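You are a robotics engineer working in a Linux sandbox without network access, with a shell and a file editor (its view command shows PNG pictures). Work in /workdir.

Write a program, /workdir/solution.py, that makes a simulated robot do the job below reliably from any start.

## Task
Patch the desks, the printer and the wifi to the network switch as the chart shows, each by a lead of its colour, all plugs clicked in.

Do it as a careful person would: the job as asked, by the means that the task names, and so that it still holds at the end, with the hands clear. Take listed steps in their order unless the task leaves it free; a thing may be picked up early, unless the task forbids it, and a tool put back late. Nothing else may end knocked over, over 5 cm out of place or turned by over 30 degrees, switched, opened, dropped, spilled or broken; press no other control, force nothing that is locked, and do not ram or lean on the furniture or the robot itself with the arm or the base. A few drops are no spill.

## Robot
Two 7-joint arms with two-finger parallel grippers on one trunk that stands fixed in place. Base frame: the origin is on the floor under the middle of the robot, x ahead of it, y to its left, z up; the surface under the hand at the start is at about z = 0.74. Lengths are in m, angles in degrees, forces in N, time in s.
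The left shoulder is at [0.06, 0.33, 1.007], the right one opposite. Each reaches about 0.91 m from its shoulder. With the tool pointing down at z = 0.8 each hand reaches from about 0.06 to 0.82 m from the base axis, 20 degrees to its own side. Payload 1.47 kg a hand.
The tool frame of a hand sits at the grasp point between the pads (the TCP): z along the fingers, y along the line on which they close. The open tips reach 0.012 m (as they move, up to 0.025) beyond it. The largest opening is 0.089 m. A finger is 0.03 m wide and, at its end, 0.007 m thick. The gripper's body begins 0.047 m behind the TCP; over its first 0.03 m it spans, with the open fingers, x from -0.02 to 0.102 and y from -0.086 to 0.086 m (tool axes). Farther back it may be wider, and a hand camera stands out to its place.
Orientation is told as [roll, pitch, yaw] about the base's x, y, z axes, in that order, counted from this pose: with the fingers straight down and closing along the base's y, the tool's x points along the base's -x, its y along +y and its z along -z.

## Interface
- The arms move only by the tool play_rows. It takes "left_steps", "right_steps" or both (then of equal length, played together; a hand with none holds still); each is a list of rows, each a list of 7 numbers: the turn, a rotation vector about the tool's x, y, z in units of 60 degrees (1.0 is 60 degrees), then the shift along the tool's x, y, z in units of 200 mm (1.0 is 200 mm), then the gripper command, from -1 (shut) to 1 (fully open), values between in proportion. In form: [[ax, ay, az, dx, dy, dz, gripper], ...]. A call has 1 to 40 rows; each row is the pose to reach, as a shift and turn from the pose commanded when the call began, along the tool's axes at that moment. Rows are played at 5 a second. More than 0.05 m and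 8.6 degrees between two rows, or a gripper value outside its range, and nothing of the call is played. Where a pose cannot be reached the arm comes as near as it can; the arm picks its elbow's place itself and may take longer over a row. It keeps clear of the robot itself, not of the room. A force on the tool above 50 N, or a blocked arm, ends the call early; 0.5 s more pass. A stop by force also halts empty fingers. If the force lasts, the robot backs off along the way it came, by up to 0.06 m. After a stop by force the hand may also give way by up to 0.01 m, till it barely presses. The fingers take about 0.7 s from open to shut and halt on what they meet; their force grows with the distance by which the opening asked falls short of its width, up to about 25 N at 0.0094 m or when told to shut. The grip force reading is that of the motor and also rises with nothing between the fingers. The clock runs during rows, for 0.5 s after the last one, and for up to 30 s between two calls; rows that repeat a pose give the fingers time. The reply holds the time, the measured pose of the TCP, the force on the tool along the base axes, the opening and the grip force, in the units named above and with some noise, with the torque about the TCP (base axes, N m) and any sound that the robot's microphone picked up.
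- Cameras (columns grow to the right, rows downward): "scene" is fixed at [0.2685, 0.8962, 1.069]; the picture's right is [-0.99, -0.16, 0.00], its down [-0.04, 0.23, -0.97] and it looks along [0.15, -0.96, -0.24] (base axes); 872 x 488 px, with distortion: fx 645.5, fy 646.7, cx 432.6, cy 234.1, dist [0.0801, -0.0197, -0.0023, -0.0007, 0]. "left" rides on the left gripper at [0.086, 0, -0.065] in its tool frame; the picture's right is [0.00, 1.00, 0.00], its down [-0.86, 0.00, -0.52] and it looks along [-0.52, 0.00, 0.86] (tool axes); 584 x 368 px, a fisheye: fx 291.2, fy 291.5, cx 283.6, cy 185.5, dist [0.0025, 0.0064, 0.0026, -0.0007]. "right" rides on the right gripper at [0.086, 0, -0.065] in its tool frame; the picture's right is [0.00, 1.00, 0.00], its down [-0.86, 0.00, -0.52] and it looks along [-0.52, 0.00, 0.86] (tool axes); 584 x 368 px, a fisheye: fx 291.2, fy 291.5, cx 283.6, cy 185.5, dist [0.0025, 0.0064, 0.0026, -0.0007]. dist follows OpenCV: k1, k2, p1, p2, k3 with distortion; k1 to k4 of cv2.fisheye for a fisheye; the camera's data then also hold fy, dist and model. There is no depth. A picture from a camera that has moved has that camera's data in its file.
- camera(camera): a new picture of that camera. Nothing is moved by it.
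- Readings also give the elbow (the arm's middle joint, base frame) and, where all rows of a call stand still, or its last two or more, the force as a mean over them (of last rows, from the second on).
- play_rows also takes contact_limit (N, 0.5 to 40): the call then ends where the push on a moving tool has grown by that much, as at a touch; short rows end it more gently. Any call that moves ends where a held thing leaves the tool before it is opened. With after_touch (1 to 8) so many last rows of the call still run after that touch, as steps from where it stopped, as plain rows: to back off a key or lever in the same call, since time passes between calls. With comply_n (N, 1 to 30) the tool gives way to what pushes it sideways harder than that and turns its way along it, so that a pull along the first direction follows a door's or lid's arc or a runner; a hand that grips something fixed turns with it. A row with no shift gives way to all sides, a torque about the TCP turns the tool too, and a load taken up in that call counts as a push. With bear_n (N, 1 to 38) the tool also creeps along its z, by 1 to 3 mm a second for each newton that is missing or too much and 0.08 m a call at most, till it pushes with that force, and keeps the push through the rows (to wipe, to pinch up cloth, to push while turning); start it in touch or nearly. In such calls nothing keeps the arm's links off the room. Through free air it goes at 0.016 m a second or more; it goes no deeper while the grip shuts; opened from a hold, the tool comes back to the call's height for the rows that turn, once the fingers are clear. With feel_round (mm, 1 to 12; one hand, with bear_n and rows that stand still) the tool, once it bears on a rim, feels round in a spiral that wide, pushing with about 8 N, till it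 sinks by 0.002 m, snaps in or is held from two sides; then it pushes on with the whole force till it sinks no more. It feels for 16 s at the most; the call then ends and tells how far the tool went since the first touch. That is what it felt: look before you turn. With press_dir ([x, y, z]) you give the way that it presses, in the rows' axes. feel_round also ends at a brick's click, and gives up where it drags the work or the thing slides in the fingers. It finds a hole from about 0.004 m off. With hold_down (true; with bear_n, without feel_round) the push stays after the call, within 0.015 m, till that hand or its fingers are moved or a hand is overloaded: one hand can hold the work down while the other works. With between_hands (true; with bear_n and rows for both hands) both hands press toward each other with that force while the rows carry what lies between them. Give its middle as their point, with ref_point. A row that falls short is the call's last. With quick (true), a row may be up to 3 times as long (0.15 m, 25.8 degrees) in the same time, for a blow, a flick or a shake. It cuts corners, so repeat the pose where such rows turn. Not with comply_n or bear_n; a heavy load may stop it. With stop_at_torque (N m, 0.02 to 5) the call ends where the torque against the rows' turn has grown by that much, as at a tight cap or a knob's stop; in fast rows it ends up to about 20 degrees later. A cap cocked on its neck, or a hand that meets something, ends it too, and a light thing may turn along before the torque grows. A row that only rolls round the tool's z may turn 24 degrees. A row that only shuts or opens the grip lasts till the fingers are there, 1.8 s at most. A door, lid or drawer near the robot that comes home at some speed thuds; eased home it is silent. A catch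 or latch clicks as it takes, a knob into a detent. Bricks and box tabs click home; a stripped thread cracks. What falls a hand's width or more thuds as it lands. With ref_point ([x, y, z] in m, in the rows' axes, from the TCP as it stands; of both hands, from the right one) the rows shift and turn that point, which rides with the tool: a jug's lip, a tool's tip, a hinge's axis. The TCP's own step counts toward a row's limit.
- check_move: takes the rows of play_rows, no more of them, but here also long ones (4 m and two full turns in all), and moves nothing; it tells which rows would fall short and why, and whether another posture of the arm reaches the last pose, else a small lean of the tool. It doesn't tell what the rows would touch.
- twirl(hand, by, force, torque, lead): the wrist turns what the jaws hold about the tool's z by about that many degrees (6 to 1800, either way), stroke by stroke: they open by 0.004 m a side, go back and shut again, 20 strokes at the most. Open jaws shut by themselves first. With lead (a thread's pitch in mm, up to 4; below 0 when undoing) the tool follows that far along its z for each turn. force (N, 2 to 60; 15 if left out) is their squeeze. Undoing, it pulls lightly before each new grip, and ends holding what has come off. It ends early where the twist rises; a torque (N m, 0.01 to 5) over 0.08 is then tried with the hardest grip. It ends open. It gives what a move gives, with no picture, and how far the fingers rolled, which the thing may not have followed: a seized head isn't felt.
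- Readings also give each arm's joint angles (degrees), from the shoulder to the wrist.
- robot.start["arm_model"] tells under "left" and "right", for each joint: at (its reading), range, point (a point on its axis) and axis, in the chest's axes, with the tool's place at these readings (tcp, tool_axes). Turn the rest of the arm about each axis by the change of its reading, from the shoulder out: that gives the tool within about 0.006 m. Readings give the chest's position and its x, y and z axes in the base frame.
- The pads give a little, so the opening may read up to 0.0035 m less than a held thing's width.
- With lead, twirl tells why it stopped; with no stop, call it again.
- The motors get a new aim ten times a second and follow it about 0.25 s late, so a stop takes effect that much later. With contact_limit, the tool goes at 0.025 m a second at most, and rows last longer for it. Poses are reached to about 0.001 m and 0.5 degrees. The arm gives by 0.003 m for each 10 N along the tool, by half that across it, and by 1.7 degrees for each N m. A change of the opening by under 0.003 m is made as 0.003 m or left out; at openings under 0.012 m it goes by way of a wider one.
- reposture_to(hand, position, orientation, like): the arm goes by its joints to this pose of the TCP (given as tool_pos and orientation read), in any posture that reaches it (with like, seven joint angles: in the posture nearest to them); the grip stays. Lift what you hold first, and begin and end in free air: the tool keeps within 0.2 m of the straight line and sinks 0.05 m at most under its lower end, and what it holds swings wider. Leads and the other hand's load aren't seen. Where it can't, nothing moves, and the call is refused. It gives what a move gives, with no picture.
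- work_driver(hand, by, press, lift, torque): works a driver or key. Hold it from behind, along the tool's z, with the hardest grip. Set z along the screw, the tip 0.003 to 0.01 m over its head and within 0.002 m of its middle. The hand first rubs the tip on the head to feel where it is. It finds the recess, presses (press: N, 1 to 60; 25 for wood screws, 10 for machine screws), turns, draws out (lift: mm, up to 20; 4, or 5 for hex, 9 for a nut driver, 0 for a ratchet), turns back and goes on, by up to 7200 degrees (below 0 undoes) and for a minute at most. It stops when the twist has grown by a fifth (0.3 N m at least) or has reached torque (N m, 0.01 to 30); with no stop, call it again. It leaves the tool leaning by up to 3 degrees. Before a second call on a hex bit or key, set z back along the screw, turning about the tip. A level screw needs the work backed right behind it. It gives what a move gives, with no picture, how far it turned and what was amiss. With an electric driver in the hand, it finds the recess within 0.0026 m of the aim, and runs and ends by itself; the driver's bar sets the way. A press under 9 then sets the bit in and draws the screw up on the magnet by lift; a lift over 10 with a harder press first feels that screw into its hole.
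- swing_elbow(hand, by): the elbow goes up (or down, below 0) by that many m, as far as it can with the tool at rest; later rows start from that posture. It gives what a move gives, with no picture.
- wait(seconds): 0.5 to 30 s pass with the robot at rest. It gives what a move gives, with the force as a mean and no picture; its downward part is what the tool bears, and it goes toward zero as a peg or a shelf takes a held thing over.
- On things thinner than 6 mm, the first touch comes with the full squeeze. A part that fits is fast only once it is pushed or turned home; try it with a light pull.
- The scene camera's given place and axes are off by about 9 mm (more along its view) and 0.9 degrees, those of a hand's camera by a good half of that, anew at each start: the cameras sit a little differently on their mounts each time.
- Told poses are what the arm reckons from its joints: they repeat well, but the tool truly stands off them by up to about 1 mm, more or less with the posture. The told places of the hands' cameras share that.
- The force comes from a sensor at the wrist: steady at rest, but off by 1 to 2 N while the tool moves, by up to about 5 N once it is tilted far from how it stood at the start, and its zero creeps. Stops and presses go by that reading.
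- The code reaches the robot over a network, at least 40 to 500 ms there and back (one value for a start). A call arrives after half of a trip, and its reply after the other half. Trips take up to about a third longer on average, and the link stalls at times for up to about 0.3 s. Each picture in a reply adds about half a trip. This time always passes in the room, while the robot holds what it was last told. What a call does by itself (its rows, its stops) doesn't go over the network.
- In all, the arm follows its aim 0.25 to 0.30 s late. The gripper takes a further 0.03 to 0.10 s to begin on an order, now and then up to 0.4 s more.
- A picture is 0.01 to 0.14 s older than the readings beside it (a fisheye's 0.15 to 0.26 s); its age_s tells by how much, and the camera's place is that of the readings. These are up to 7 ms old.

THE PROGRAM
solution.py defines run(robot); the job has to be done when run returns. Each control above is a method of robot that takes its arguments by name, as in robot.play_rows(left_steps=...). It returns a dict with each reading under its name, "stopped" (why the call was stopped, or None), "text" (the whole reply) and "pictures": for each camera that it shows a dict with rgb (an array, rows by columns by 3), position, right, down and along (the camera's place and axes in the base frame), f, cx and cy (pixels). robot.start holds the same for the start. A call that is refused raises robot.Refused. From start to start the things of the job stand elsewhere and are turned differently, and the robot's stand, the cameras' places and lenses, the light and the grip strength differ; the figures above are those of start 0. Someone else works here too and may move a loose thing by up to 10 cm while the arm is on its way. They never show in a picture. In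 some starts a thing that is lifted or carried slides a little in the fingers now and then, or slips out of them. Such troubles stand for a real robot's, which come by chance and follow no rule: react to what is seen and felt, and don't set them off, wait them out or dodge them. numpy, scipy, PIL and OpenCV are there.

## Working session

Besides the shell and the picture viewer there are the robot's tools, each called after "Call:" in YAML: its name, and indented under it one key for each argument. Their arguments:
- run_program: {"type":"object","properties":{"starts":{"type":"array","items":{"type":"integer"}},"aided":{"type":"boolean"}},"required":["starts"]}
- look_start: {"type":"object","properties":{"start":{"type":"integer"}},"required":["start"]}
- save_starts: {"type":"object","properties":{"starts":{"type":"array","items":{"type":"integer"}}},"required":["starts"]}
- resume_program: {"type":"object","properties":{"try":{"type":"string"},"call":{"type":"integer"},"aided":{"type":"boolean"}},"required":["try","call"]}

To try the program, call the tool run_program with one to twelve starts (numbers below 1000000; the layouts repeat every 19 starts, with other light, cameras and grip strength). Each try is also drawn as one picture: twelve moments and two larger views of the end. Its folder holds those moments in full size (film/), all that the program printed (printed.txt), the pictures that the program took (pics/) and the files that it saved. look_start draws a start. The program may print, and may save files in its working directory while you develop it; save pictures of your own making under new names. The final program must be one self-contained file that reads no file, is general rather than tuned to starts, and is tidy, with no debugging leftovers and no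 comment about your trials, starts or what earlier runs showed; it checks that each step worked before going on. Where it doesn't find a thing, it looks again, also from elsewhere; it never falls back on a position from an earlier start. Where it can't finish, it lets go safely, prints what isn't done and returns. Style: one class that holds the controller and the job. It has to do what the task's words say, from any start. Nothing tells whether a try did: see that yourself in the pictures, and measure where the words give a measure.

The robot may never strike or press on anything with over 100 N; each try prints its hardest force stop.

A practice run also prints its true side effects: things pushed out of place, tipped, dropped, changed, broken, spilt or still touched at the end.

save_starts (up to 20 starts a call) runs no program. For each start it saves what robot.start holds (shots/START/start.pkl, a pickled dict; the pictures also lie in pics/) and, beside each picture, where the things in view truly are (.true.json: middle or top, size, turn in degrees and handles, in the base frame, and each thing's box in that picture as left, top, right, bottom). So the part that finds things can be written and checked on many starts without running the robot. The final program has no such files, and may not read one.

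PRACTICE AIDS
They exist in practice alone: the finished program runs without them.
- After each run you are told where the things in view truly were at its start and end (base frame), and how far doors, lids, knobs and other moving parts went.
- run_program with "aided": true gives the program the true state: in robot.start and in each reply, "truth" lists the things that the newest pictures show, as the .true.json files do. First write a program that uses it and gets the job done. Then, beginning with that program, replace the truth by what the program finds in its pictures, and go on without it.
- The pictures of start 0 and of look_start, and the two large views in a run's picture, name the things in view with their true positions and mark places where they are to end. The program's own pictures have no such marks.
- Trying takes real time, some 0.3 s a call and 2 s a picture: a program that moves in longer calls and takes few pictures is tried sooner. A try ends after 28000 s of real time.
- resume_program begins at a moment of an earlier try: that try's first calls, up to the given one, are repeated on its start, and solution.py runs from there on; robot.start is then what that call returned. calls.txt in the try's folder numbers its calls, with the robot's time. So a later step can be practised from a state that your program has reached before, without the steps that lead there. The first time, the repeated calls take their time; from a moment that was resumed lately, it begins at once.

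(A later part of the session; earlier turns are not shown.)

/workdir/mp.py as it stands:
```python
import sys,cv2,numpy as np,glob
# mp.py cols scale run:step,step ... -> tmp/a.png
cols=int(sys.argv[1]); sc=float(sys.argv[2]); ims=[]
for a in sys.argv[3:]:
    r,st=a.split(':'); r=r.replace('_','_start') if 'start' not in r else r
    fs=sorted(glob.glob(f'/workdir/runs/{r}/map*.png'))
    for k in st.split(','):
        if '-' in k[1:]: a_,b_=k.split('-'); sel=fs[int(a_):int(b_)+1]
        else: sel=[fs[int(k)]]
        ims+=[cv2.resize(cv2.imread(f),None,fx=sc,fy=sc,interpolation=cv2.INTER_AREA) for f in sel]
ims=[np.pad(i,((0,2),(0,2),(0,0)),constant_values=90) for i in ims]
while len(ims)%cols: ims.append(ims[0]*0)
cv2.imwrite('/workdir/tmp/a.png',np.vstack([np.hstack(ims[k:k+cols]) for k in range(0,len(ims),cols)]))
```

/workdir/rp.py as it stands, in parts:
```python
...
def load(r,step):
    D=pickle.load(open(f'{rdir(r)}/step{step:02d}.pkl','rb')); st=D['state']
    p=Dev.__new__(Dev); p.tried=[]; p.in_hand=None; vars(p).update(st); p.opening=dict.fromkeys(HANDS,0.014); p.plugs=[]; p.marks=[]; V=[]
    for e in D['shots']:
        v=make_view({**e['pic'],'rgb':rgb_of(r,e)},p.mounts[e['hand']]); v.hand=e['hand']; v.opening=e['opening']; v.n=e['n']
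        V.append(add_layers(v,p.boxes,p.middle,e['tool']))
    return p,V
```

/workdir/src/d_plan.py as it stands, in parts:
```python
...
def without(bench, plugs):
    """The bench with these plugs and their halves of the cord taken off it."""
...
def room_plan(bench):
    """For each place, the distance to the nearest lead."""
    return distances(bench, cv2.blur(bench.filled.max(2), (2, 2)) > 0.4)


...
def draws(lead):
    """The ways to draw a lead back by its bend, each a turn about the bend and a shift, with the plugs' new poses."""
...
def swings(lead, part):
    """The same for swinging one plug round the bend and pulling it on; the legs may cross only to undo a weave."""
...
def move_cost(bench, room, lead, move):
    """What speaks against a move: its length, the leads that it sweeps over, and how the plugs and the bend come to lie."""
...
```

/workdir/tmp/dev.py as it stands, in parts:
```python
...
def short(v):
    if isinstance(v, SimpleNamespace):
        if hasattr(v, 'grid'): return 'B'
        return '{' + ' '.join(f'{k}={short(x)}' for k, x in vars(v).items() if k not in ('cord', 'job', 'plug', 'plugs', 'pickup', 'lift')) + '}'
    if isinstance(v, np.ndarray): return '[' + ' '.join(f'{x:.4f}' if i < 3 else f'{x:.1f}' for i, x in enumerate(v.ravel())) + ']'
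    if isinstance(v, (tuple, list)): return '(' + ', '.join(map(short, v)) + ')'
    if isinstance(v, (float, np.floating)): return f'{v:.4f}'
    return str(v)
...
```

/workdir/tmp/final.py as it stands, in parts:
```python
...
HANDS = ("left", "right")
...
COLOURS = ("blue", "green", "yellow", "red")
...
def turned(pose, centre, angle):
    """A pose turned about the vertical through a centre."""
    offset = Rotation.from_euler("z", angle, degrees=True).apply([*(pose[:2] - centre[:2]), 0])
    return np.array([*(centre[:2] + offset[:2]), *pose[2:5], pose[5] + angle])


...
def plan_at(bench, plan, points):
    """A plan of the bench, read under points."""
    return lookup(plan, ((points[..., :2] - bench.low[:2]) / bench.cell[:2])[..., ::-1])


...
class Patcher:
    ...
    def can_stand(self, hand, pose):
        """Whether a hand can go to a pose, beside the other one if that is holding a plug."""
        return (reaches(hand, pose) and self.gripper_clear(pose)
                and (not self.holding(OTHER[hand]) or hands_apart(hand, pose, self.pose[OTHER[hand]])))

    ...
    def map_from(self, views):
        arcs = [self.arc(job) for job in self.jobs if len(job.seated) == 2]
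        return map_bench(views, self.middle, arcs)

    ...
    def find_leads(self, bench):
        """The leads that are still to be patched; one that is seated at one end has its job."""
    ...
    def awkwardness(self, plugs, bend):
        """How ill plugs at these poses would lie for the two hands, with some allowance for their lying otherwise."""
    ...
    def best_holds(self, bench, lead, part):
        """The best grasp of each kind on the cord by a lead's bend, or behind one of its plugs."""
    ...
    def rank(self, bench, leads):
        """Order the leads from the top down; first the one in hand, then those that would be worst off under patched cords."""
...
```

View /workdir/tmp/a.png

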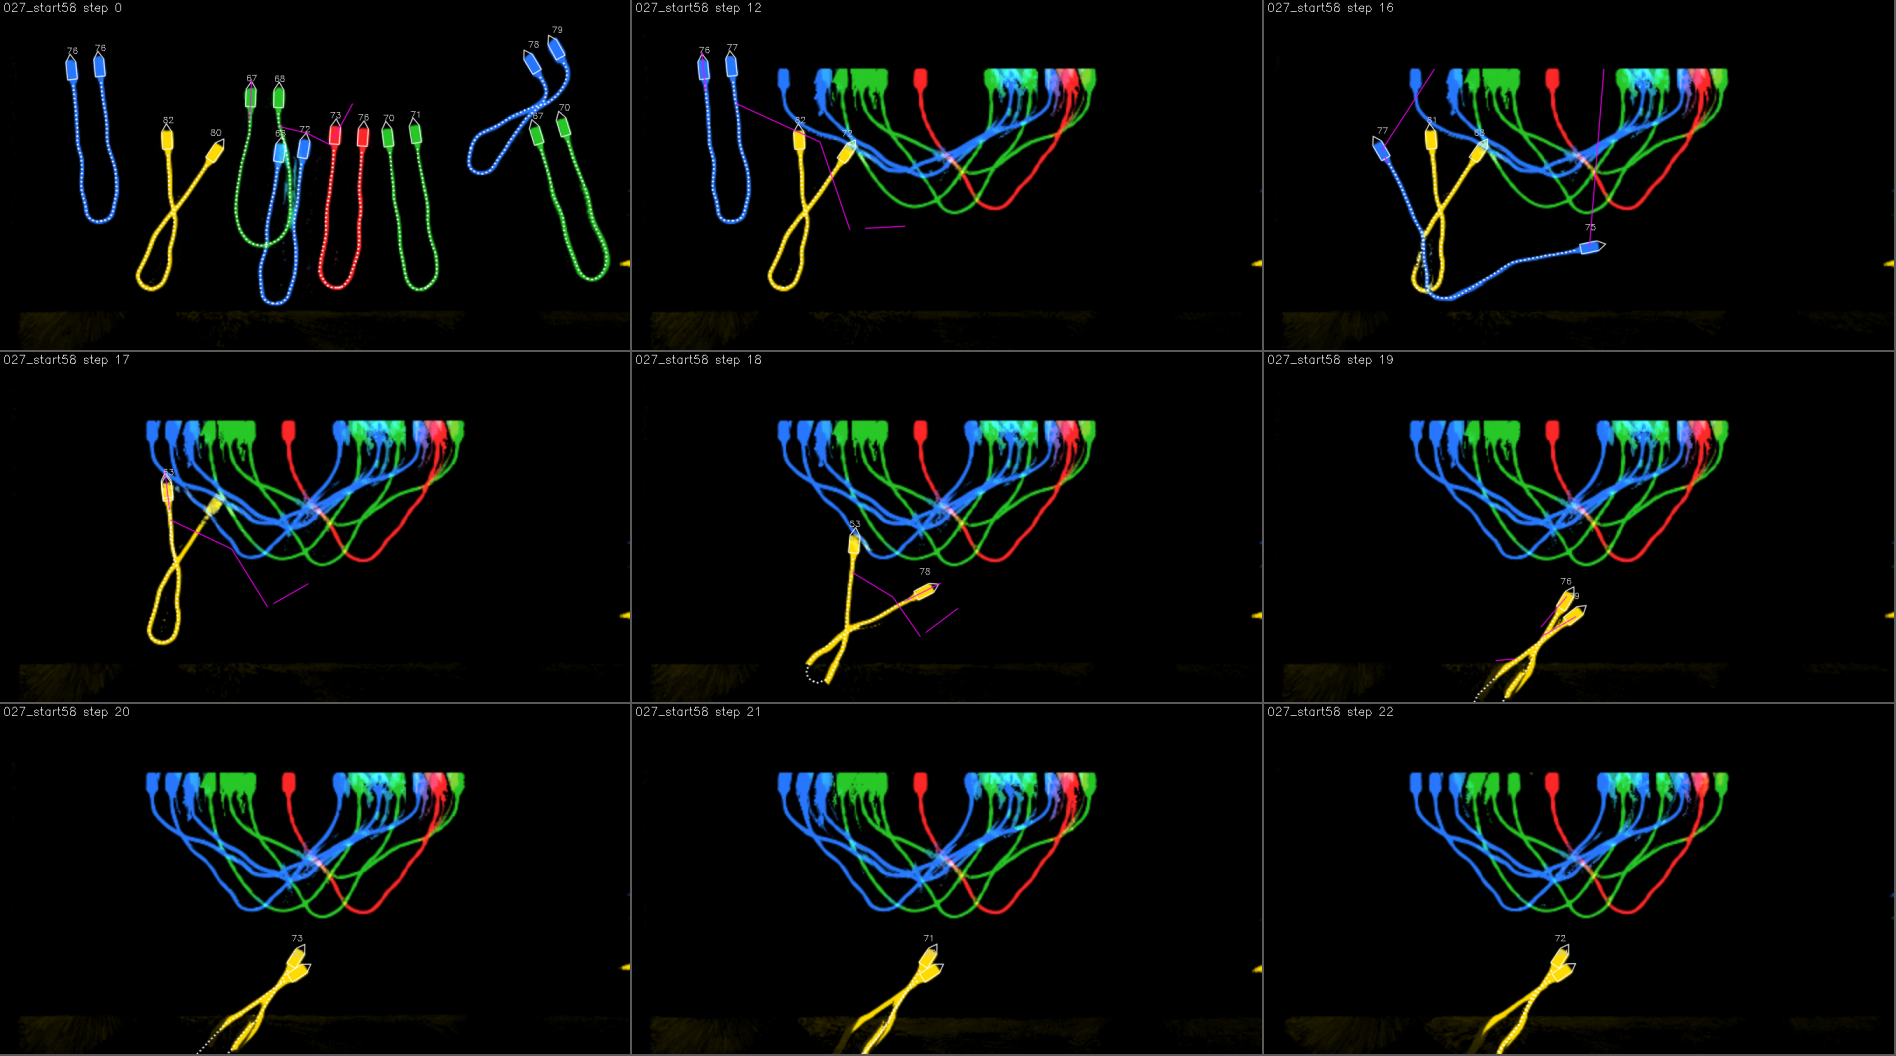

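```bash
cd /workdir && for a in "027_70 5" "027_70 3" "027_74 2" "027_74 4" "027_65 1" "027_74 6" "027_72 16"; do echo "## $a"; ./st.sh $a "." 200 | grep -B1 -A4 "> take" | grep -B4 "< take 0.0000" | cut -c1-330; done; cat st.sh
```

```text
## 027_70 5
#194 t=380.1 l n=1 p=[0.5568,0.2528,0.8305] o=[-0.1,0.0,26.0] F=[0.2,0.0,0.3] w=0.0275
> take left [0.5574 0.2527 0.7695 0.0 0.0 26.1] 
#195 t=384.5 l n=18 cl=3 p=[0.559,0.253,0.7733] o=[-0.2,0.1,26.0] F=[0.2,0.5,1.3] w=0.0275 STOP 18 (left hand): F
#196 t=385.4 l n=1 p=[0.5578,0.2525,0.7742] o=[-0.2,0.1,26.0] F=[0.2,0.3,0.9] w=0.0275
< take 0.0000
## 027_70 3
> take left [0.4619 0.1895 0.7635 0.0 0.0 18.0] 
#138 t=273.9 l n=20 cl=3 p=[0.4623,0.1895,0.7691] o=[-0.1,-0.3,18.2] F=[-0.3,0.3,0.9] w=0.0143
#139 t=275.1 l n=3 cl=3 p=[0.4625,0.1895,0.769] o=[-0.1,-0.3,18.2] F=[0.2,0.5,1.0] w=0.0143 STOP 2 (left hand): F
#140 t=275.9 l n=1 p=[0.4625,0.1895,0.7691] o=[-0.1,-0.3,18.2] F=[0.2,0.4,0.5] w=0.0143
< take 0.0000
## 027_74 2
#105 t=199.0 l n=1 p=[0.6196,-0.0756,0.8304] o=[0.1,-0.3,11.0] F=[0.2,-0.2,-0.1] w=0.0225
> take left [0.6192 -0.0754 0.7695 0.0 0.0 11.1] 
#106 t=203.8 l n=18 cl=3 p=[0.6192,-0.0754,0.7733] o=[-0.2,0.2,11.0] F=[0.4,0.2,0.8] w=0.0225 STOP 18 (left hand): F
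#107 t=205.1 l n=1 p=[0.6192,-0.0755,0.7745] o=[-0.2,0.2,11.0] F=[0.3,-0.1,0.0] w=0.0225
< take 0.0000
## 027_74 4
#187 t=397.4 l n=1 p=[0.4895,-0.0534,0.8306] o=[0.0,0.1,-10.3] F=[0.5,0.0,0.4] w=0.0275
> take left [0.4901 -0.0527 0.7695 0.0 0.0 -10.3] 
#188 t=402.1 l n=18 cl=3 p=[0.4912,-0.0524,0.7737] o=[0.0,0.1,-10.3] F=[0.6,0.2,1.3] w=0.0275 STOP 18 (left hand): F
#189 t=403.4 l n=1 p=[0.4899,-0.0521,0.7744] o=[0.0,0.1,-10.3] F=[0.4,0.0,1.0] w=0.0275
< take 0.0000
## 027_65 1
#74 t=132.2 r n=1 p=[0.4793,0.1224,0.8282] o=[-0.1,-0.1,3.9] F=[-0.2,0.4,0.0] w=0.0276
> take right [0.4790 0.1219 0.7695 0.0 0.0 4.1] 
#75 t=136.3 r n=17 cl=3 p=[0.4796,0.1221,0.7742] o=[0.3,0.1,4.4] F=[-0.2,0.3,1.5] w=0.0276 STOP 17 (right hand): F
#76 t=137.2 r n=1 p=[0.4784,0.1222,0.7747] o=[0.3,0.0,4.4] F=[0.0,0.3,0.7] w=0.0276
< take 0.0000
## 027_74 6
> take right [0.3730 -0.0300 0.7642 0.0 0.0 -18.3] 
#281 t=615.8 r n=20 cl=3 p=[0.3723,-0.0292,0.7697] o=[0.2,-0.2,-18.5] F=[-0.5,0.6,0.6] w=0.0145
#282 t=617.3 r n=3 cl=3 p=[0.3731,-0.0286,0.7687] o=[0.2,-0.1,-18.5] F=[-1.0,0.3,1.2] w=0.0145 STOP 3 (right hand): F
#283 t=618.5 r n=1 p=[0.3729,-0.0287,0.7696] o=[0.2,-0.1,-18.5] F=[-0.7,0.6,0.2] w=0.0145
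< take 0.0000
## 027_72 16
> take left [0.4532 0.4422 0.7640 0.0 0.0 184.6] 
#736 t=1398.8 l n=20 cl=3 p=[0.4532,0.4422,0.7696] o=[-0.1,0.1,-175.5] F=[-0.5,-0.3,1.6] w=0.0144
#737 t=1400.4 l n=3 cl=3 p=[0.4536,0.4424,0.7686] o=[-0.1,0.1,-175.5] F=[-0.6,0.0,2.3] w=0.0144 STOP 3 (left hand): F
#738 t=1401.4 l n=1 p=[0.4534,0.4423,0.769] o=[-0.1,0.1,-175.5] F=[-0.5,0.0,1.4] w=0.0144
< take 0.0000
#!/bin/bash
# st.sh run step [grep-from] [lines]
awk "/^== step $2 /,/^== step $(($2+1)) /" runs/${1/_/_start}/out.txt | grep -A${4:-400} -m1 -- "${3:-==}" | sed 's/; the commanded.*//; s/stopped in row/STOP/; s/the force on the tool changed by as much as was asked/F/; s/^ *//; s/, /,/g; s/cl=None //' | if [ -z "$J" ]; then sed 's/ J=\[[^]]*\] ez=[0-9.]*//'; else cat; fi | cut -c1-230
```

```bash
cd /workdir && python3 mp.py 4 0.55 027_70:0,1,2,3,5,7,8,9 027_74:0,1,2,3,4,5,6,7
```

```text
(no output)
```

View /workdir/tmp/a.png

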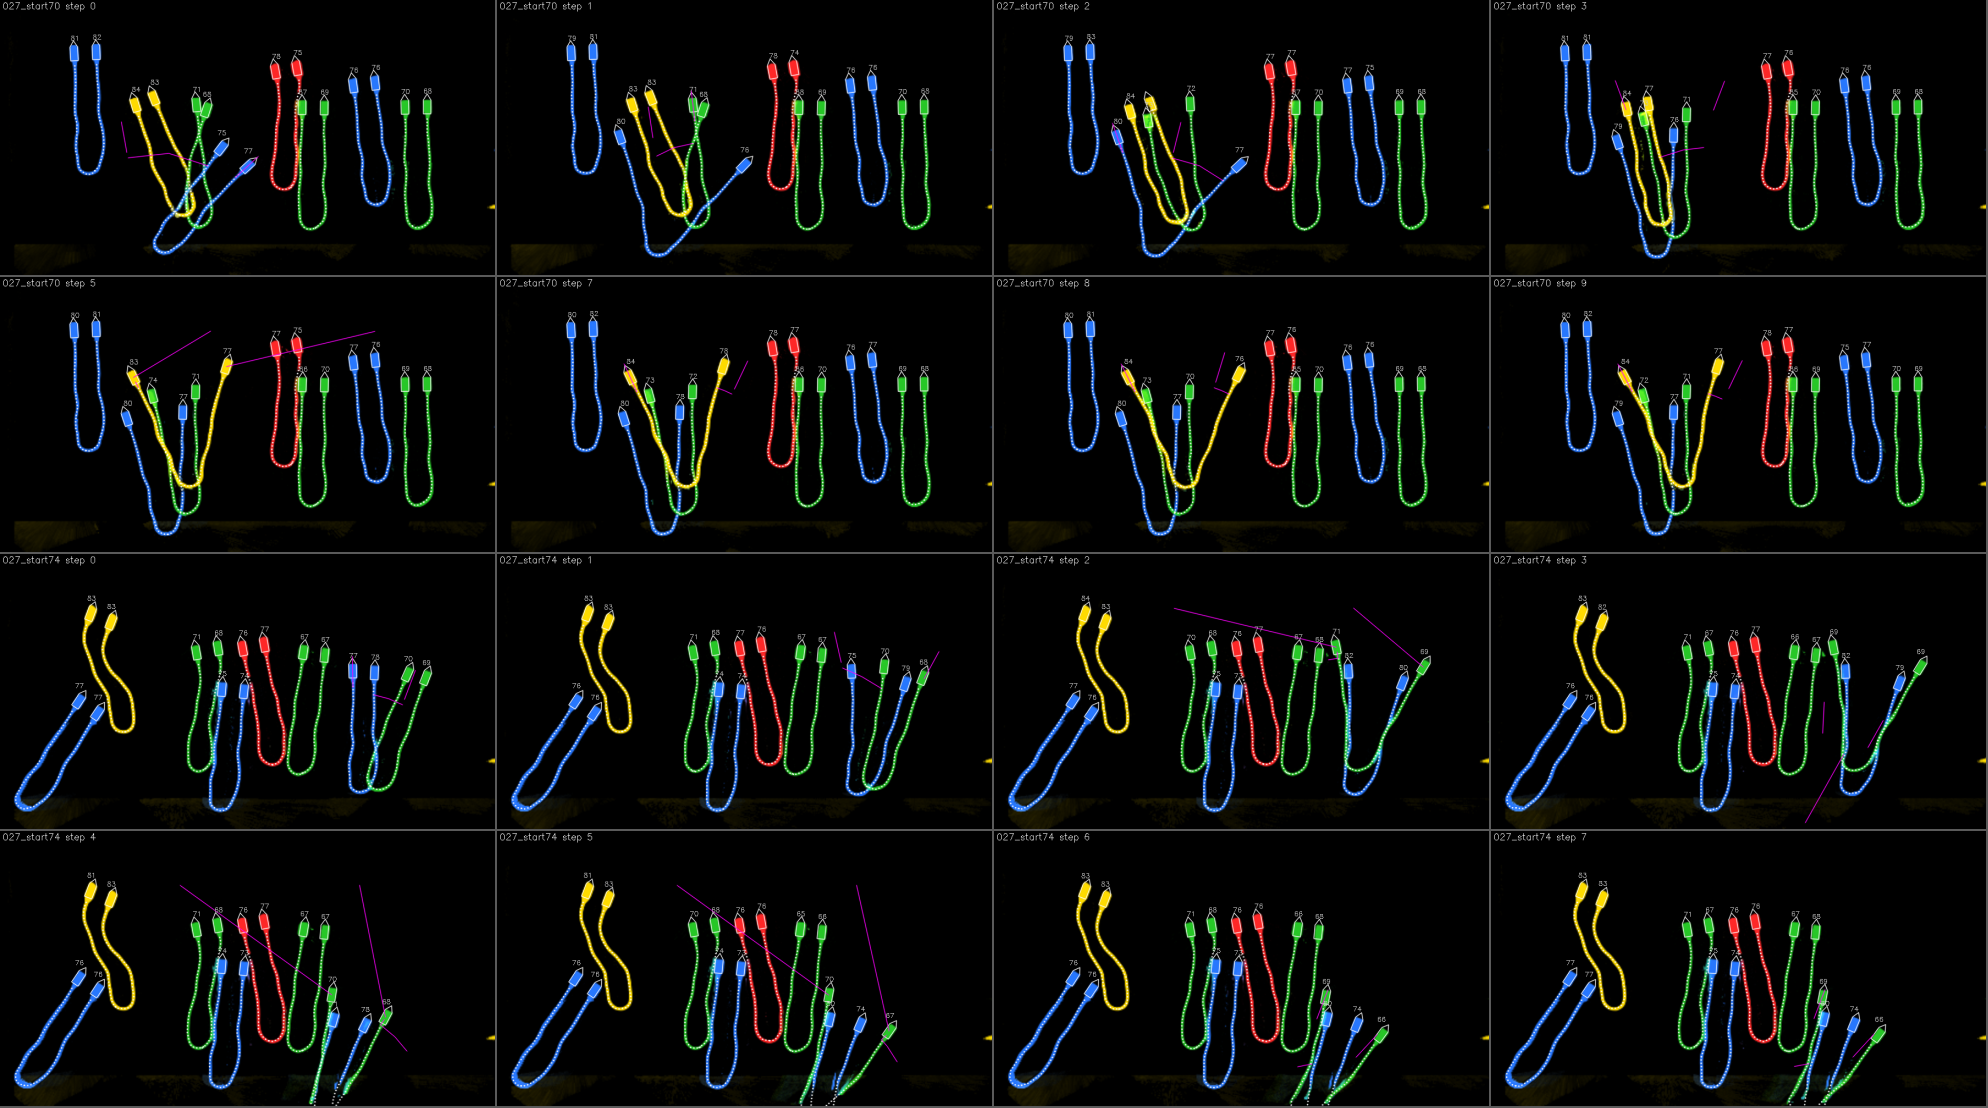

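```bash
cd /workdir && python3 mp.py 4 0.55 027_72:0,1,2,3,7,10,12,13,14,15,16,18,21,26,27,31
```

```text
(no output)
```

View /workdir/tmp/a.png

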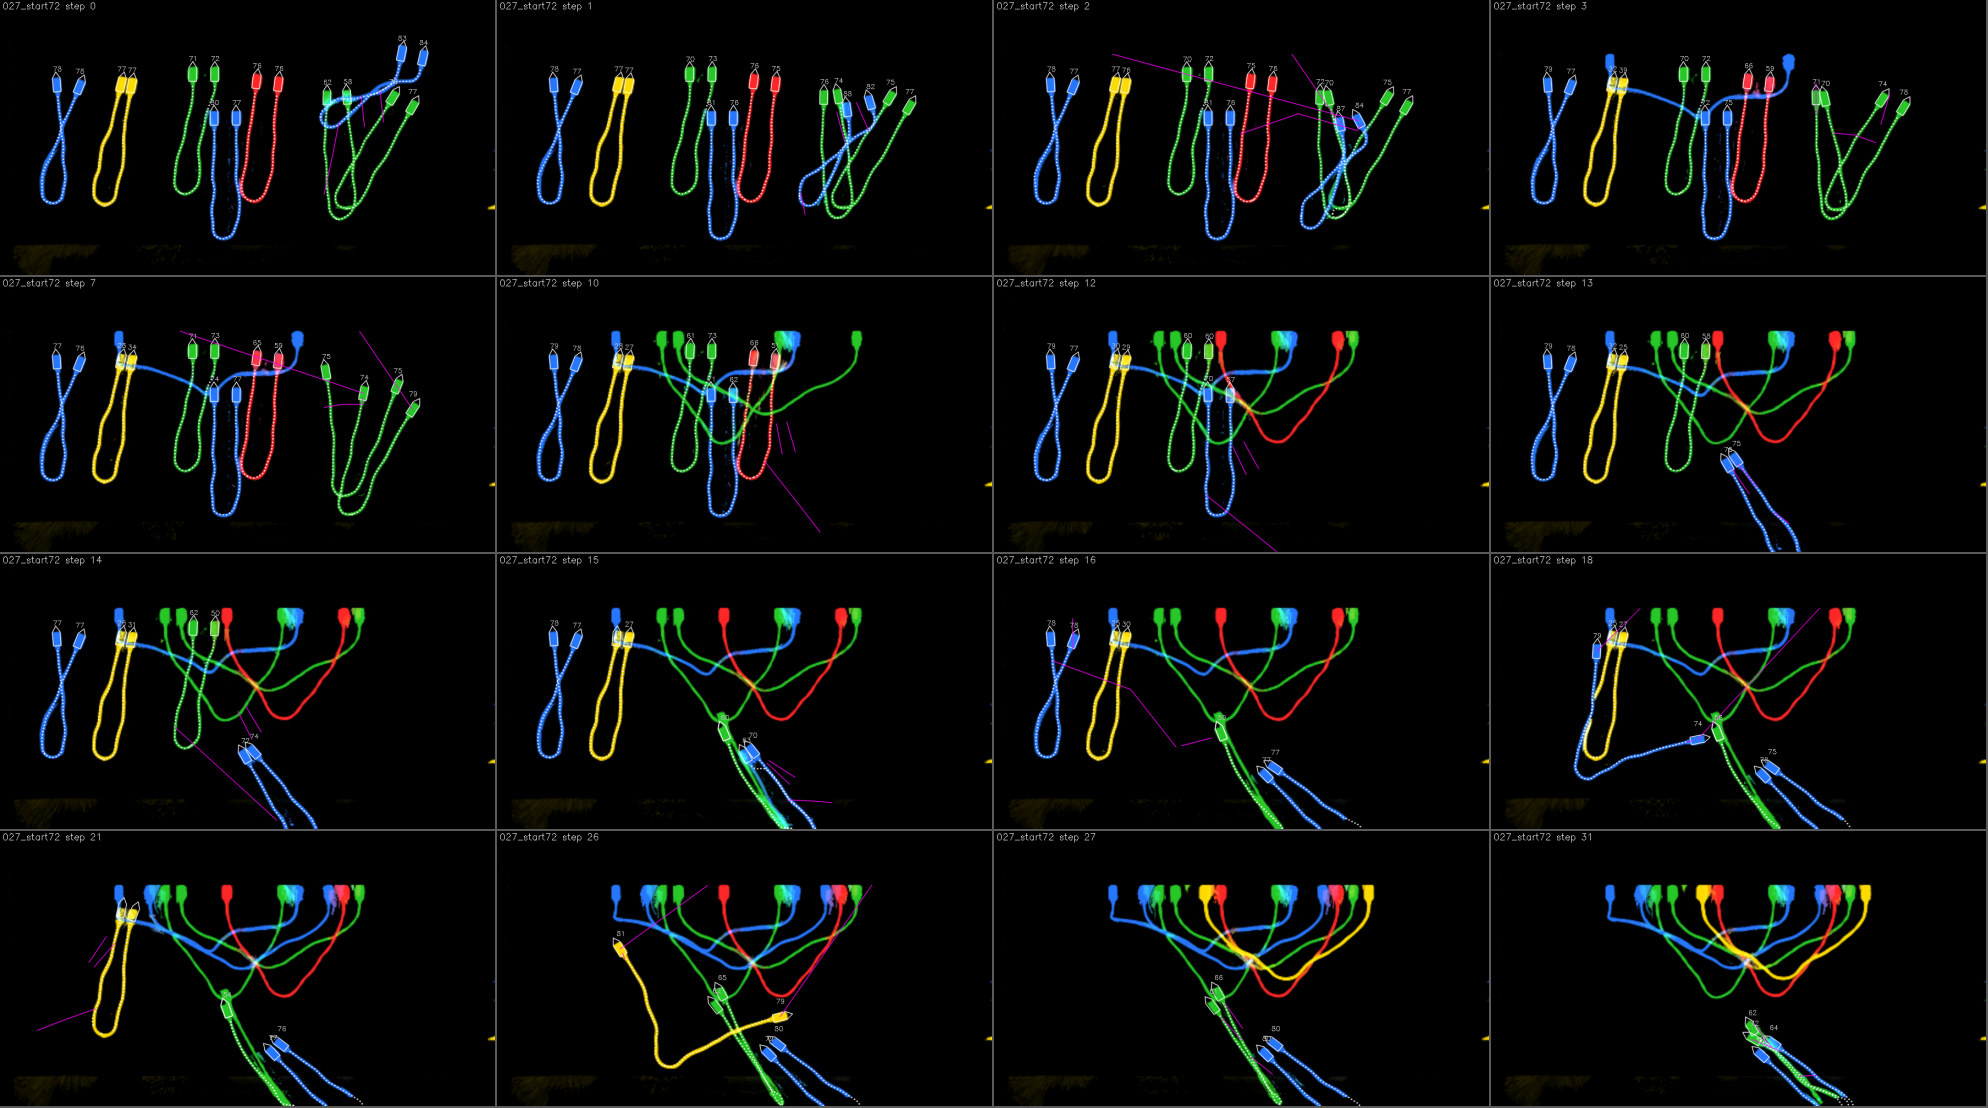

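```bash
cd /workdir && cat > t41.py <<'E'
exec(open('/workdir/rp.py').read())
# t41.py run:step:colour : the best moves of each kind with their cost parts
for a in sys.argv[1:]:
    r,k,c=a.split(':'); p,V=load(r,int(k)); p.flush=lambda:None
    B=p.map_from(V[:10]); p.bench=B
    with contextlib.redirect_stdout(None): L=p.rank(B,p.find_leads(B))
    for lead in L:
        if COLOURS[lead.colour][0]!=c: continue
        print('###',a,'edge',round(B.edge,3),'bend',lead.bend,*[short(q.pose) for q in lead.plugs.values()],lead.sure)
        room=room_plan(without(B,lead.plugs.values()))
        for part in ('bend',*HANDS):
            holds=p.best_holds(B,lead,part)
            if part!='bend': print(part,'offarcs',plan_at(B,B.off_arcs,np.vstack([lead.plugs[part].pose[:2],lead.plugs[part].cord])).min())
            print(part,'holds',[(h.hand[0],h.index,round(h.pose[5]),round(float(h.cost),1)) for h in holds])
            M=list(draws(lead) if part=='bend' else swings(lead,part)); R=[]
            for m in M:
                mc=m.cost+move_cost(B,room,lead,m)
                if mc>300: continue
                ok=[h for h in holds if all(p.can_stand(h.hand,turned(h.pose,lead.bend,t*m.turn)+[*(t*m.shift),m.lift,0,0,0]) for t in (0,.5,1))]
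                R.append((round(float(mc),1),round(float(p.awkwardness(m.plugs,lead.bend+m.shift)),1),round(float(min([h.cost for h in ok],default=99)),1),round(m.turn),round(np.linalg.norm(m.shift),2)))
            for key in (lambda x:sum(x[:2]),lambda x:sum(x[:3])): print('    ',[tuple(map(float,x)) for x in sorted(R,key=key)[:3]])
E
python3 t41.py 027_72:13:b 027_72:14:b 027_72:27:b 027_72:27:g 027_58:19:y 027_58:20:y 027_74:3:g 2>&1 | cut -c1-220
```

```text
### 027_72:13:b edge 0.199 bend [0.1365 0.0008] [0.3059 0.1185 0.7458 0.0 -0.2 29.9] [0.3161 0.1031 0.7459 0.0 -0.4 34.4] True
bend holds [('r', 21, -146, 2.1), ('l', 21, 214, 2.0), ('l', 57, 40, 1.6), ('r', 21, 34, 1.8), ('l', 21, 34, 1.7), ('r', 57, -140, 1.3)]
     [(4.0, 0.3, 1.3, 5.0, 0.04), (4.2, 0.3, 1.3, -9.0, 0.04), (4.3, 0.3, 1.3, 2.0, 0.04)]
     [(4.0, 0.3, 1.3, 5.0, 0.04), (4.2, 0.3, 1.3, -9.0, 0.04), (4.3, 0.3, 1.3, 2.0, 0.04)]
left offarcs 0.0
left holds [('r', 3, -150, 0.7), ('l', 3, 210, 0.6), ('r', 3, 30, 0.4), ('l', 3, 30, 0.3)]
     [(1.6, 0.3, 0.3, 9.0, 0.0), (1.6, 0.3, 0.3, 12.0, 0.0), (1.9, 0.3, 0.3, 15.0, 0.0)]
     [(1.6, 0.3, 0.3, 9.0, 0.0), (1.6, 0.3, 0.3, 12.0, 0.0), (1.9, 0.3, 0.3, 15.0, 0.0)]
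right offarcs 0.0
right holds [('r', 3, -141, 0.8), ('l', 3, 219, 0.7), ('r', 3, 39, 0.5), ('l', 3, 39, 0.4)]
     [(1.6, 0.0, 0.4, -60.0, 0.12), (1.7, 0.0, 0.4, -39.0, 0.0), (1.7, 0.0, 0.4, -42.0, 0.0)]
     [(1.6, 0.0, 0.4, -60.0, 0.12), (1.7, 0.0, 0.4, -39.0, 0.0), (1.7, 0.0, 0.4, -42.0, 0.0)]
### 027_72:13:b edge 0.199 bend [0.2858 0.468 ] [0.4892 0.4044 0.7461 0.0 2.3 -21.9] [0.4934 0.4455 0.7478 0.0 -9.4 3.7] True
bend holds [('l', 49, 171, 0.4), ('l', 33, 177, 0.9), ('l', 45, 309, 2.8), ('l', 43, 275, 3.5), ('l', 35, 184, 0.8), ('l', 43, 95, 3.2), ('l', 41, 246, 3.9), ('l', 41, 66, 3.6)]
     [(0.6, 9.3, 0.8, 0.0, 0.06), (0.7, 9.3, 99.0, 4.0, 0.07), (0.7, 9.4, 0.9, 3.0, 0.06)]
     [(0.6, 9.3, 0.8, 0.0, 0.06), (0.8, 9.3, 0.9, 0.0, 0.07), (0.7, 9.4, 0.9, 3.0, 0.06)]
left offarcs 0.0673275
left holds [('l', 7, 152, 2.3)]
     [(0.6, 9.4, 2.3, 20.0, 0.12), (0.7, 9.5, 2.3, 20.0, 0.08), (1.0, 9.4, 2.3, 24.0, 0.0)]
     [(0.6, 9.4, 2.3, 20.0, 0.12), (0.7, 9.5, 2.3, 20.0, 0.08), (1.0, 9.4, 2.3, 24.0, 0.0)]
right offarcs 0.106542185
right holds [('l', 3, 185, 3.0), ('l', 5, 8, 9.0)]
     [(3.3, 0.0, 3.0, -80.0, 0.12), (3.1, 0.8, 3.0, -80.0, 0.08), (7.5, 0.0, 3.0, -60.0, 0.16)]
     [(3.3, 0.0, 3.0, -80.0, 0.12), (3.1, 0.8, 3.0, -80.0, 0.08), (7.5, 0.0, 3.0, -60.0, 0.16)]
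### 027_72:14:b edge 0.199 bend [ 0.1123 -0.0255] [0.2797 0.1031 0.7461 0.0 -1.0 29.4] [0.2878 0.0873 0.7458 0.0 0.8 41.6] True
bend holds []
     [(4.8, 1.1, 99.0, 9.0, 0.04), (5.1, 1.1, 99.0, 11.0, 0.06), (5.2, 1.1, 99.0, 7.0, 0.04)]
     [(4.8, 1.1, 99.0, 9.0, 0.04), (5.1, 1.1, 99.0, 11.0, 0.06), (5.2, 1.1, 99.0, 7.0, 0.04)]
left offarcs 0.0
left holds [('r', 3, -151, 0.7), ('l', 3, 209, 0.6), ('r', 3, 29, 0.4), ('l', 3, 29, 0.3)]
     [(1.8, 1.1, 0.3, 10.0, 0.04), (2.5, 1.1, 0.3, 9.0, 0.0), (2.7, 1.1, 0.3, 12.0, 0.0)]
     [(1.8, 1.1, 0.3, 10.0, 0.04), (2.5, 1.1, 0.3, 9.0, 0.0), (2.7, 1.1, 0.3, 12.0, 0.0)]
right offarcs 0.0
right holds [('r', 3, -138, 0.7), ('l', 3, 222, 0.6), ('r', 3, 42, 0.4), ('l', 3, 42, 0.3)]
     [(1.3, 0.0, 0.3, -40.0, 0.04), (1.3, 0.0, 0.3, -50.0, 0.08), (1.3, 0.0, 0.3, -50.0, 0.12)]
     [(1.3, 0.0, 0.3, -40.0, 0.04), (1.3, 0.0, 0.3, -50.0, 0.08), (1.3, 0.0, 0.3, -50.0, 0.12)]
### 027_72:14:b edge 0.199 bend [0.2845 0.4674] [0.4891 0.4044 0.7465 0.0 3.6 -21.9] [0.4930 0.4454 0.7473 0.0 -6.6 4.5] True
bend holds [('l', 35, 180, 0.6), ('l', 43, 273, 4.0), ('l', 43, 93, 3.7), ('l', 45, 312, 3.3), ('l', 41, 247, 4.0), ('l', 49, 168, 0.3), ('l', 41, 67, 3.7), ('l', 37, 193, 1.4)]
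     [(0.6, 9.3, 0.6, 0.0, 0.06), (0.7, 9.4, 99.0, 3.0, 0.06), (0.7, 9.4, 99.0, 7.0, 0.07)]
     [(0.6, 9.3, 0.6, 0.0, 0.06), (0.9, 9.3, 0.6, -3.0, 0.06), (1.7, 9.3, 0.6, -4.0, 0.07)]
left offarcs 0.0673275
left holds [('l', 7, 155, 2.2)]
     [(0.6, 9.4, 2.2, 20.0, 0.12), (0.7, 9.5, 2.2, 20.0, 0.08), (1.0, 9.4, 2.2, 24.0, 0.0)]
     [(0.6, 9.4, 2.2, 20.0, 0.12), (0.7, 9.5, 2.2, 20.0, 0.08), (1.0, 9.4, 2.2, 24.0, 0.0)]
right offarcs 0.10642282
right holds [('l', 3, 184, 3.1)]
     [(2.4, 0.0, 3.1, -80.0, 0.12), (3.1, 0.8, 3.1, -80.0, 0.08), (7.5, 0.0, 3.1, -60.0, 0.16)]
     [(2.4, 0.0, 3.1, -80.0, 0.12), (3.1, 0.8, 3.1, -80.0, 0.08), (7.5, 0.0, 3.1, -60.0, 0.16)]
### 027_72:27:b edge 0.199 bend [ 0.1195 -0.1173] [0.2416 0.0544 0.7459 0.0 -0.7 45.0] [0.2599 0.0374 0.7459 0.0 -0.9 52.1] True
bend holds []
     [(103.1, 0.7, 99.0, 9.0, 0.04), (103.2, 0.7, 99.0, 11.0, 0.06), (103.4, 0.7, 99.0, 14.0, 0.07)]
     [(103.1, 0.7, 99.0, 9.0, 0.04), (103.2, 0.7, 99.0, 11.0, 0.06), (103.4, 0.7, 99.0, 14.0, 0.07)]
left offarcs 0.0
left holds [('r', 3, -135, 2.2), ('l', 3, 225, 2.2), ('r', 3, 45, 1.9), ('l', 3, 45, 1.9)]
     [(3.2, 0.3, 1.9, 10.0, 0.12), (5.7, 0.0, 1.9, 10.0, 0.2), (6.8, 0.0, 1.9, 0.0, 0.2)]
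     [(3.2, 0.3, 1.9, 10.0, 0.12), (5.7, 0.0, 1.9, 10.0, 0.2), (6.8, 0.0, 1.9, 0.0, 0.2)]
right offarcs 0.0
right holds [('l', 3, 232, 0.6), ('r', 3, -128, 0.6), ('l', 3, 52, 0.3), ('r', 3, 52, 0.3)]
     [(3.6, 0.0, 0.3, -30.0, 0.04), (3.6, 0.0, 0.3, -40.0, 0.04), (3.6, 0.0, 0.3, -50.0, 0.04)]
     [(3.6, 0.0, 0.3, -30.0, 0.04), (3.6, 0.0, 0.3, -40.0, 0.04), (3.6, 0.0, 0.3, -50.0, 0.04)]
### 027_72:27:g edge 0.199 bend [0.1513 0.0294] [0.3277 0.1504 0.7489 0.0 -11.8 37.5] [0.3521 0.1413 0.7485 0.0 -7.8 29.0] True
bend holds [('r', 23, -143, 3.0), ('l', 23, 217, 2.9), ('r', 23, 37, 2.7), ('l', 23, 37, 2.6), ('l', 57, 29, 1.8), ('r', 57, -151, 1.6)]
     [(4.3, 0.3, 1.6, 6.0, 0.06), (4.4, 0.3, 1.6, 7.0, 0.07), (4.5, 0.3, 1.6, 3.0, 0.06)]
     [(4.3, 0.3, 1.6, 6.0, 0.06), (4.4, 0.3, 1.6, 7.0, 0.07), (4.5, 0.3, 1.6, 3.0, 0.06)]
left offarcs 0.016414065
left holds [('r', 3, -149, 7.0), ('l', 3, 211, 6.9), ('r', 3, 31, 6.7), ('l', 3, 31, 6.6)]
     [(6.3, 0.0, 6.6, 10.0, 0.12), (6.1, 0.3, 6.6, 10.0, 0.04), (6.1, 0.3, 6.6, 10.0, 0.08)]
     [(6.3, 0.0, 6.6, 10.0, 0.12), (6.1, 0.3, 6.6, 10.0, 0.04), (6.1, 0.3, 6.6, 10.0, 0.08)]
right offarcs 0.0
right holds [('r', 7, -154, 1.2), ('l', 7, 206, 1.1), ('r', 7, 26, 0.9), ('l', 7, 26, 0.8)]
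     [(4.2, 0.0, 0.8, -51.0, 0.0), (4.2, 0.0, 0.8, -54.0, 0.0), (4.3, 0.0, 0.8, -57.0, 0.0)]
     [(4.2, 0.0, 0.8, -51.0, 0.0), (4.2, 0.0, 0.8, -54.0, 0.0), (4.3, 0.0, 0.8, -57.0, 0.0)]
### 027_58:19:y edge 0.298 bend [0.2233 0.3015] [0.3906 0.1680 0.7462 0.0 1.7 -31.4] [0.3695 0.1565 0.7476 0.0 7.5 -51.5] True
bend holds [('l', 21, 129, 5.2)]
     [(3.6, 0.7, 5.2, -9.0, 0.04), (3.9, 0.7, 5.2, -11.0, 0.06), (4.1, 0.7, 5.2, -7.0, 0.04)]
     [(3.6, 0.7, 5.2, -9.0, 0.04), (3.9, 0.7, 5.2, -11.0, 0.06), (4.1, 0.7, 5.2, -7.0, 0.04)]
left offarcs 0.0
left holds [('r', 7, -220, 2.5), ('l', 7, 140, 2.3), ('r', 7, -40, 2.2)]
     [(1.1, 0.0, 2.3, 50.0, 0.08), (1.2, 0.0, 2.3, 50.0, 0.04), (1.3, 0.0, 2.3, 60.0, 0.08)]
     [(1.1, 0.0, 2.3, 50.0, 0.08), (1.2, 0.0, 2.3, 50.0, 0.04), (1.3, 0.0, 2.3, 60.0, 0.08)]
right offarcs 0.0
right holds [('l', 5, 133, 1.8), ('r', 5, -227, 2.0), ('r', 5, -47, 1.7)]
     [(3.3, 1.1, 1.7, -10.0, 0.04), (6.4, 0.0, 1.7, -10.0, 0.08), (6.5, 0.0, 1.7, -10.0, 0.12)]
     [(3.3, 1.1, 1.7, -10.0, 0.04), (6.4, 0.0, 1.7, -10.0, 0.08), (6.5, 0.0, 1.7, -10.0, 0.12)]
### 027_58:20:y edge 0.298 bend [0.2151 0.3319] [0.3617 0.1741 0.7512 0.0 -5.9 -57.0] [0.3831 0.1758 0.7466 0.0 4.3 -32.8] True
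bend holds []
     [(5.0, 0.7, 99.0, -8.0, 0.04), (44.6, 0.7, 99.0, -11.0, 0.06), (49.6, 0.7, 99.0, -6.0, 0.04)]
     [(5.0, 0.7, 99.0, -8.0, 0.04), (44.6, 0.7, 99.0, -11.0, 0.06), (49.6, 0.7, 99.0, -6.0, 0.04)]
left offarcs 0.0
left holds [('r', 3, -234, 2.5), ('l', 3, 126, 2.3), ('r', 3, -54, 2.2)]
     [(1.8, 0.0, 2.3, 80.0, 0.08), (1.5, 0.4, 2.3, 50.0, 0.04), (1.8, 0.4, 2.3, 39.0, 0.0)]
     [(1.8, 0.0, 2.3, 80.0, 0.08), (1.5, 0.4, 2.3, 50.0, 0.04), (1.8, 0.4, 2.3, 39.0, 0.0)]
right offarcs 0.0
right holds [('r', 5, -213, 6.8), ('l', 5, 147, 6.6), ('r', 5, -33, 6.5)]
     [(3.5, 0.7, 6.5, -20.0, 0.08), (6.7, 0.0, 6.5, -10.0, 0.2), (6.8, 0.0, 6.5, -20.0, 0.2)]
     [(3.5, 0.7, 6.5, -20.0, 0.08), (6.7, 0.0, 6.5, -10.0, 0.2), (6.8, 0.0, 6.5, -20.0, 0.2)]
### 027_74:3:g edge 0.348 bend [ 0.4066 -0.0979] [0.6267 -0.0739 0.7459 0.0 -1.1 11.5] [0.5908 -0.2318 0.7461 0.0 0.3 -31.8] True
bend holds [('r', 59, -30, 1.2), ('l', 55, 162, 1.0), ('l', 37, 187, 2.2), ('r', 37, -173, 2.1), ('l', 37, 7, 1.9), ('r', 37, 7, 1.8), ('l', 35, 175, 1.3), ('r', 35, -185, 1.2), ('l', 35, -5, 1.0), ('r', 35, -5, 0.9), ('
     [(2.6, 0.0, 0.9, -6.0, 0.13), (2.6, 0.0, 0.9, -6.0, 0.14), (2.7, 0.0, 0.9, 0.0, 0.13)]
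     [(2.6, 0.0, 0.9, -6.0, 0.13), (2.6, 0.0, 0.9, -6.0, 0.14), (2.7, 0.0, 0.9, 0.0, 0.13)]
left offarcs 1.0
left holds [('l', 11, 184, 5.5), ('r', 11, -176, 5.5), ('l', 11, 4, 5.2), ('r', 11, 4, 5.2)]
     [(3.1, 0.0, 5.2, 27.0, 0.0), (3.2, 0.0, 5.2, 30.0, 0.0), (3.4, 0.0, 5.2, 9.0, 0.0)]
     [(3.1, 0.0, 5.2, 27.0, 0.0), (3.2, 0.0, 5.2, 30.0, 0.0), (3.4, 0.0, 5.2, 9.0, 0.0)]
right offarcs 1.0
right holds [('r', 9, -206, 4.2), ('r', 9, -26, 3.9), ('l', 11, 151, 7.1), ('l', 11, -29, 6.8)]
     [(2.0, 0.8, 3.9, -9.0, 0.0), (2.0, 0.8, 3.9, -12.0, 0.0), (2.1, 0.8, 3.9, -15.0, 0.0)]
     [(2.0, 0.8, 3.9, -9.0, 0.0), (2.0, 0.8, 3.9, -12.0, 0.0), (2.1, 0.8, 3.9, -15.0, 0.0)]
### 027_74:3:g edge 0.348 bend [0.4022 0.192 ] [0.6171 0.1918 0.7457 0.0 -0.5 10.5] [0.6248 0.1533 0.7473 0.0 -3.4 11.3] True
bend holds [('r', 49, -4, 2.1), ('l', 49, 176, 1.6), ('l', 51, 2, 1.4), ('r', 51, -178, 1.3), ('r', 43, -69, 3.4), ('l', 43, 111, 2.9), ('r', 35, -172, 1.0), ('l', 35, 188, 0.8), ('r', 35, 8, 0.7), ('l', 35, 8, 0.5), ('r
     [(2.4, 0.8, 0.5, -9.0, 0.1), (2.5, 0.8, 0.5, -10.0, 0.12), (2.5, 0.8, 0.5, 0.0, 0.07)]
     [(2.4, 0.8, 0.5, -9.0, 0.1), (2.5, 0.8, 0.5, -10.0, 0.12), (2.5, 0.8, 0.5, 0.0, 0.07)]
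left offarcs 1.0
left holds [('r', 13, -188, 1.7), ('l', 5, 180, 0.9), ('r', 13, -8, 1.4), ('l', 5, 0, 0.6), ('l', 3, 184, 0.6), ('l', 3, 4, 0.3)]
     [(0.2, 7.0, 0.3, 9.0, 0.0), (0.2, 7.0, 0.3, 12.0, 0.0), (0.3, 7.0, 0.3, 15.0, 0.0)]
     [(0.2, 7.0, 0.3, 9.0, 0.0), (0.2, 7.0, 0.3, 12.0, 0.0), (0.3, 7.0, 0.3, 15.0, 0.0)]
right offarcs 1.0
right holds [('r', 13, -193, 13.0), ('l', 13, 167, 12.8), ('r', 13, -13, 12.7), ('l', 3, -4, 0.5)]
     [(2.3, 0.0, 0.5, -21.0, 0.0), (2.3, 0.0, 0.5, -33.0, 0.0), (2.4, 0.0, 0.5, -36.0, 0.0)]
     [(2.3, 0.0, 0.5, -21.0, 0.0), (2.3, 0.0, 0.5, -33.0, 0.0), (2.4, 0.0, 0.5, -36.0, 0.0)]
### 027_74:3:g edge 0.348 bend [0.3987 0.0156] [0.6177 -0.0029 0.7459 0.0 -0.6 -8.2] [0.6126 -0.0416 0.7461 0.0 -1.6 -6.4] True
bend holds [('r', 21, -182, 1.5), ('l', 21, 178, 1.5), ('r', 21, -2, 1.2), ('l', 21, -2, 1.2), ('r', 37, -167, 3.4), ('l', 37, 193, 3.4), ('r', 37, 13, 3.1), ('l', 37, 13, 3.1), ('r', 43, -87, 2.0), ('r', 41, -112, 2.8),
     [(0.8, 0.0, 0.6, -2.0, 0.04), (0.8, 0.0, 0.6, 0.0, 0.04), (0.8, 0.0, 0.6, 2.0, 0.04)]
     [(0.8, 0.0, 0.6, -2.0, 0.04), (0.8, 0.0, 0.6, 0.0, 0.04), (0.8, 0.0, 0.6, 2.0, 0.04)]
left offarcs 1.0
left holds [('r', 3, -190, 0.9), ('l', 3, 170, 0.9), ('r', 3, -10, 0.4), ('l', 3, -10, 0.4)]
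     [(1.7, 0.0, 0.4, 9.0, 0.0), (1.9, 0.0, 0.4, 10.0, 0.04), (2.5, 0.0, 0.4, 12.0, 0.0)]
     [(1.7, 0.0, 0.4, 9.0, 0.0), (1.9, 0.0, 0.4, 10.0, 0.04), (2.5, 0.0, 0.4, 12.0, 0.0)]
right offarcs 1.0
right holds [('l', 3, 174, 0.6), ('r', 3, -186, 0.6), ('l', 3, -6, 0.3), ('r', 3, -6, 0.3)]
     [(0.9, 0.0, 0.3, -30.0, 0.0), (1.1, 0.0, 0.3, -27.0, 0.0), (1.1, 0.0, 0.3, -33.0, 0.0)]
     [(0.9, 0.0, 0.3, -30.0, 0.0), (1.1, 0.0, 0.3, -27.0, 0.0), (1.1, 0.0, 0.3, -33.0, 0.0)]
```

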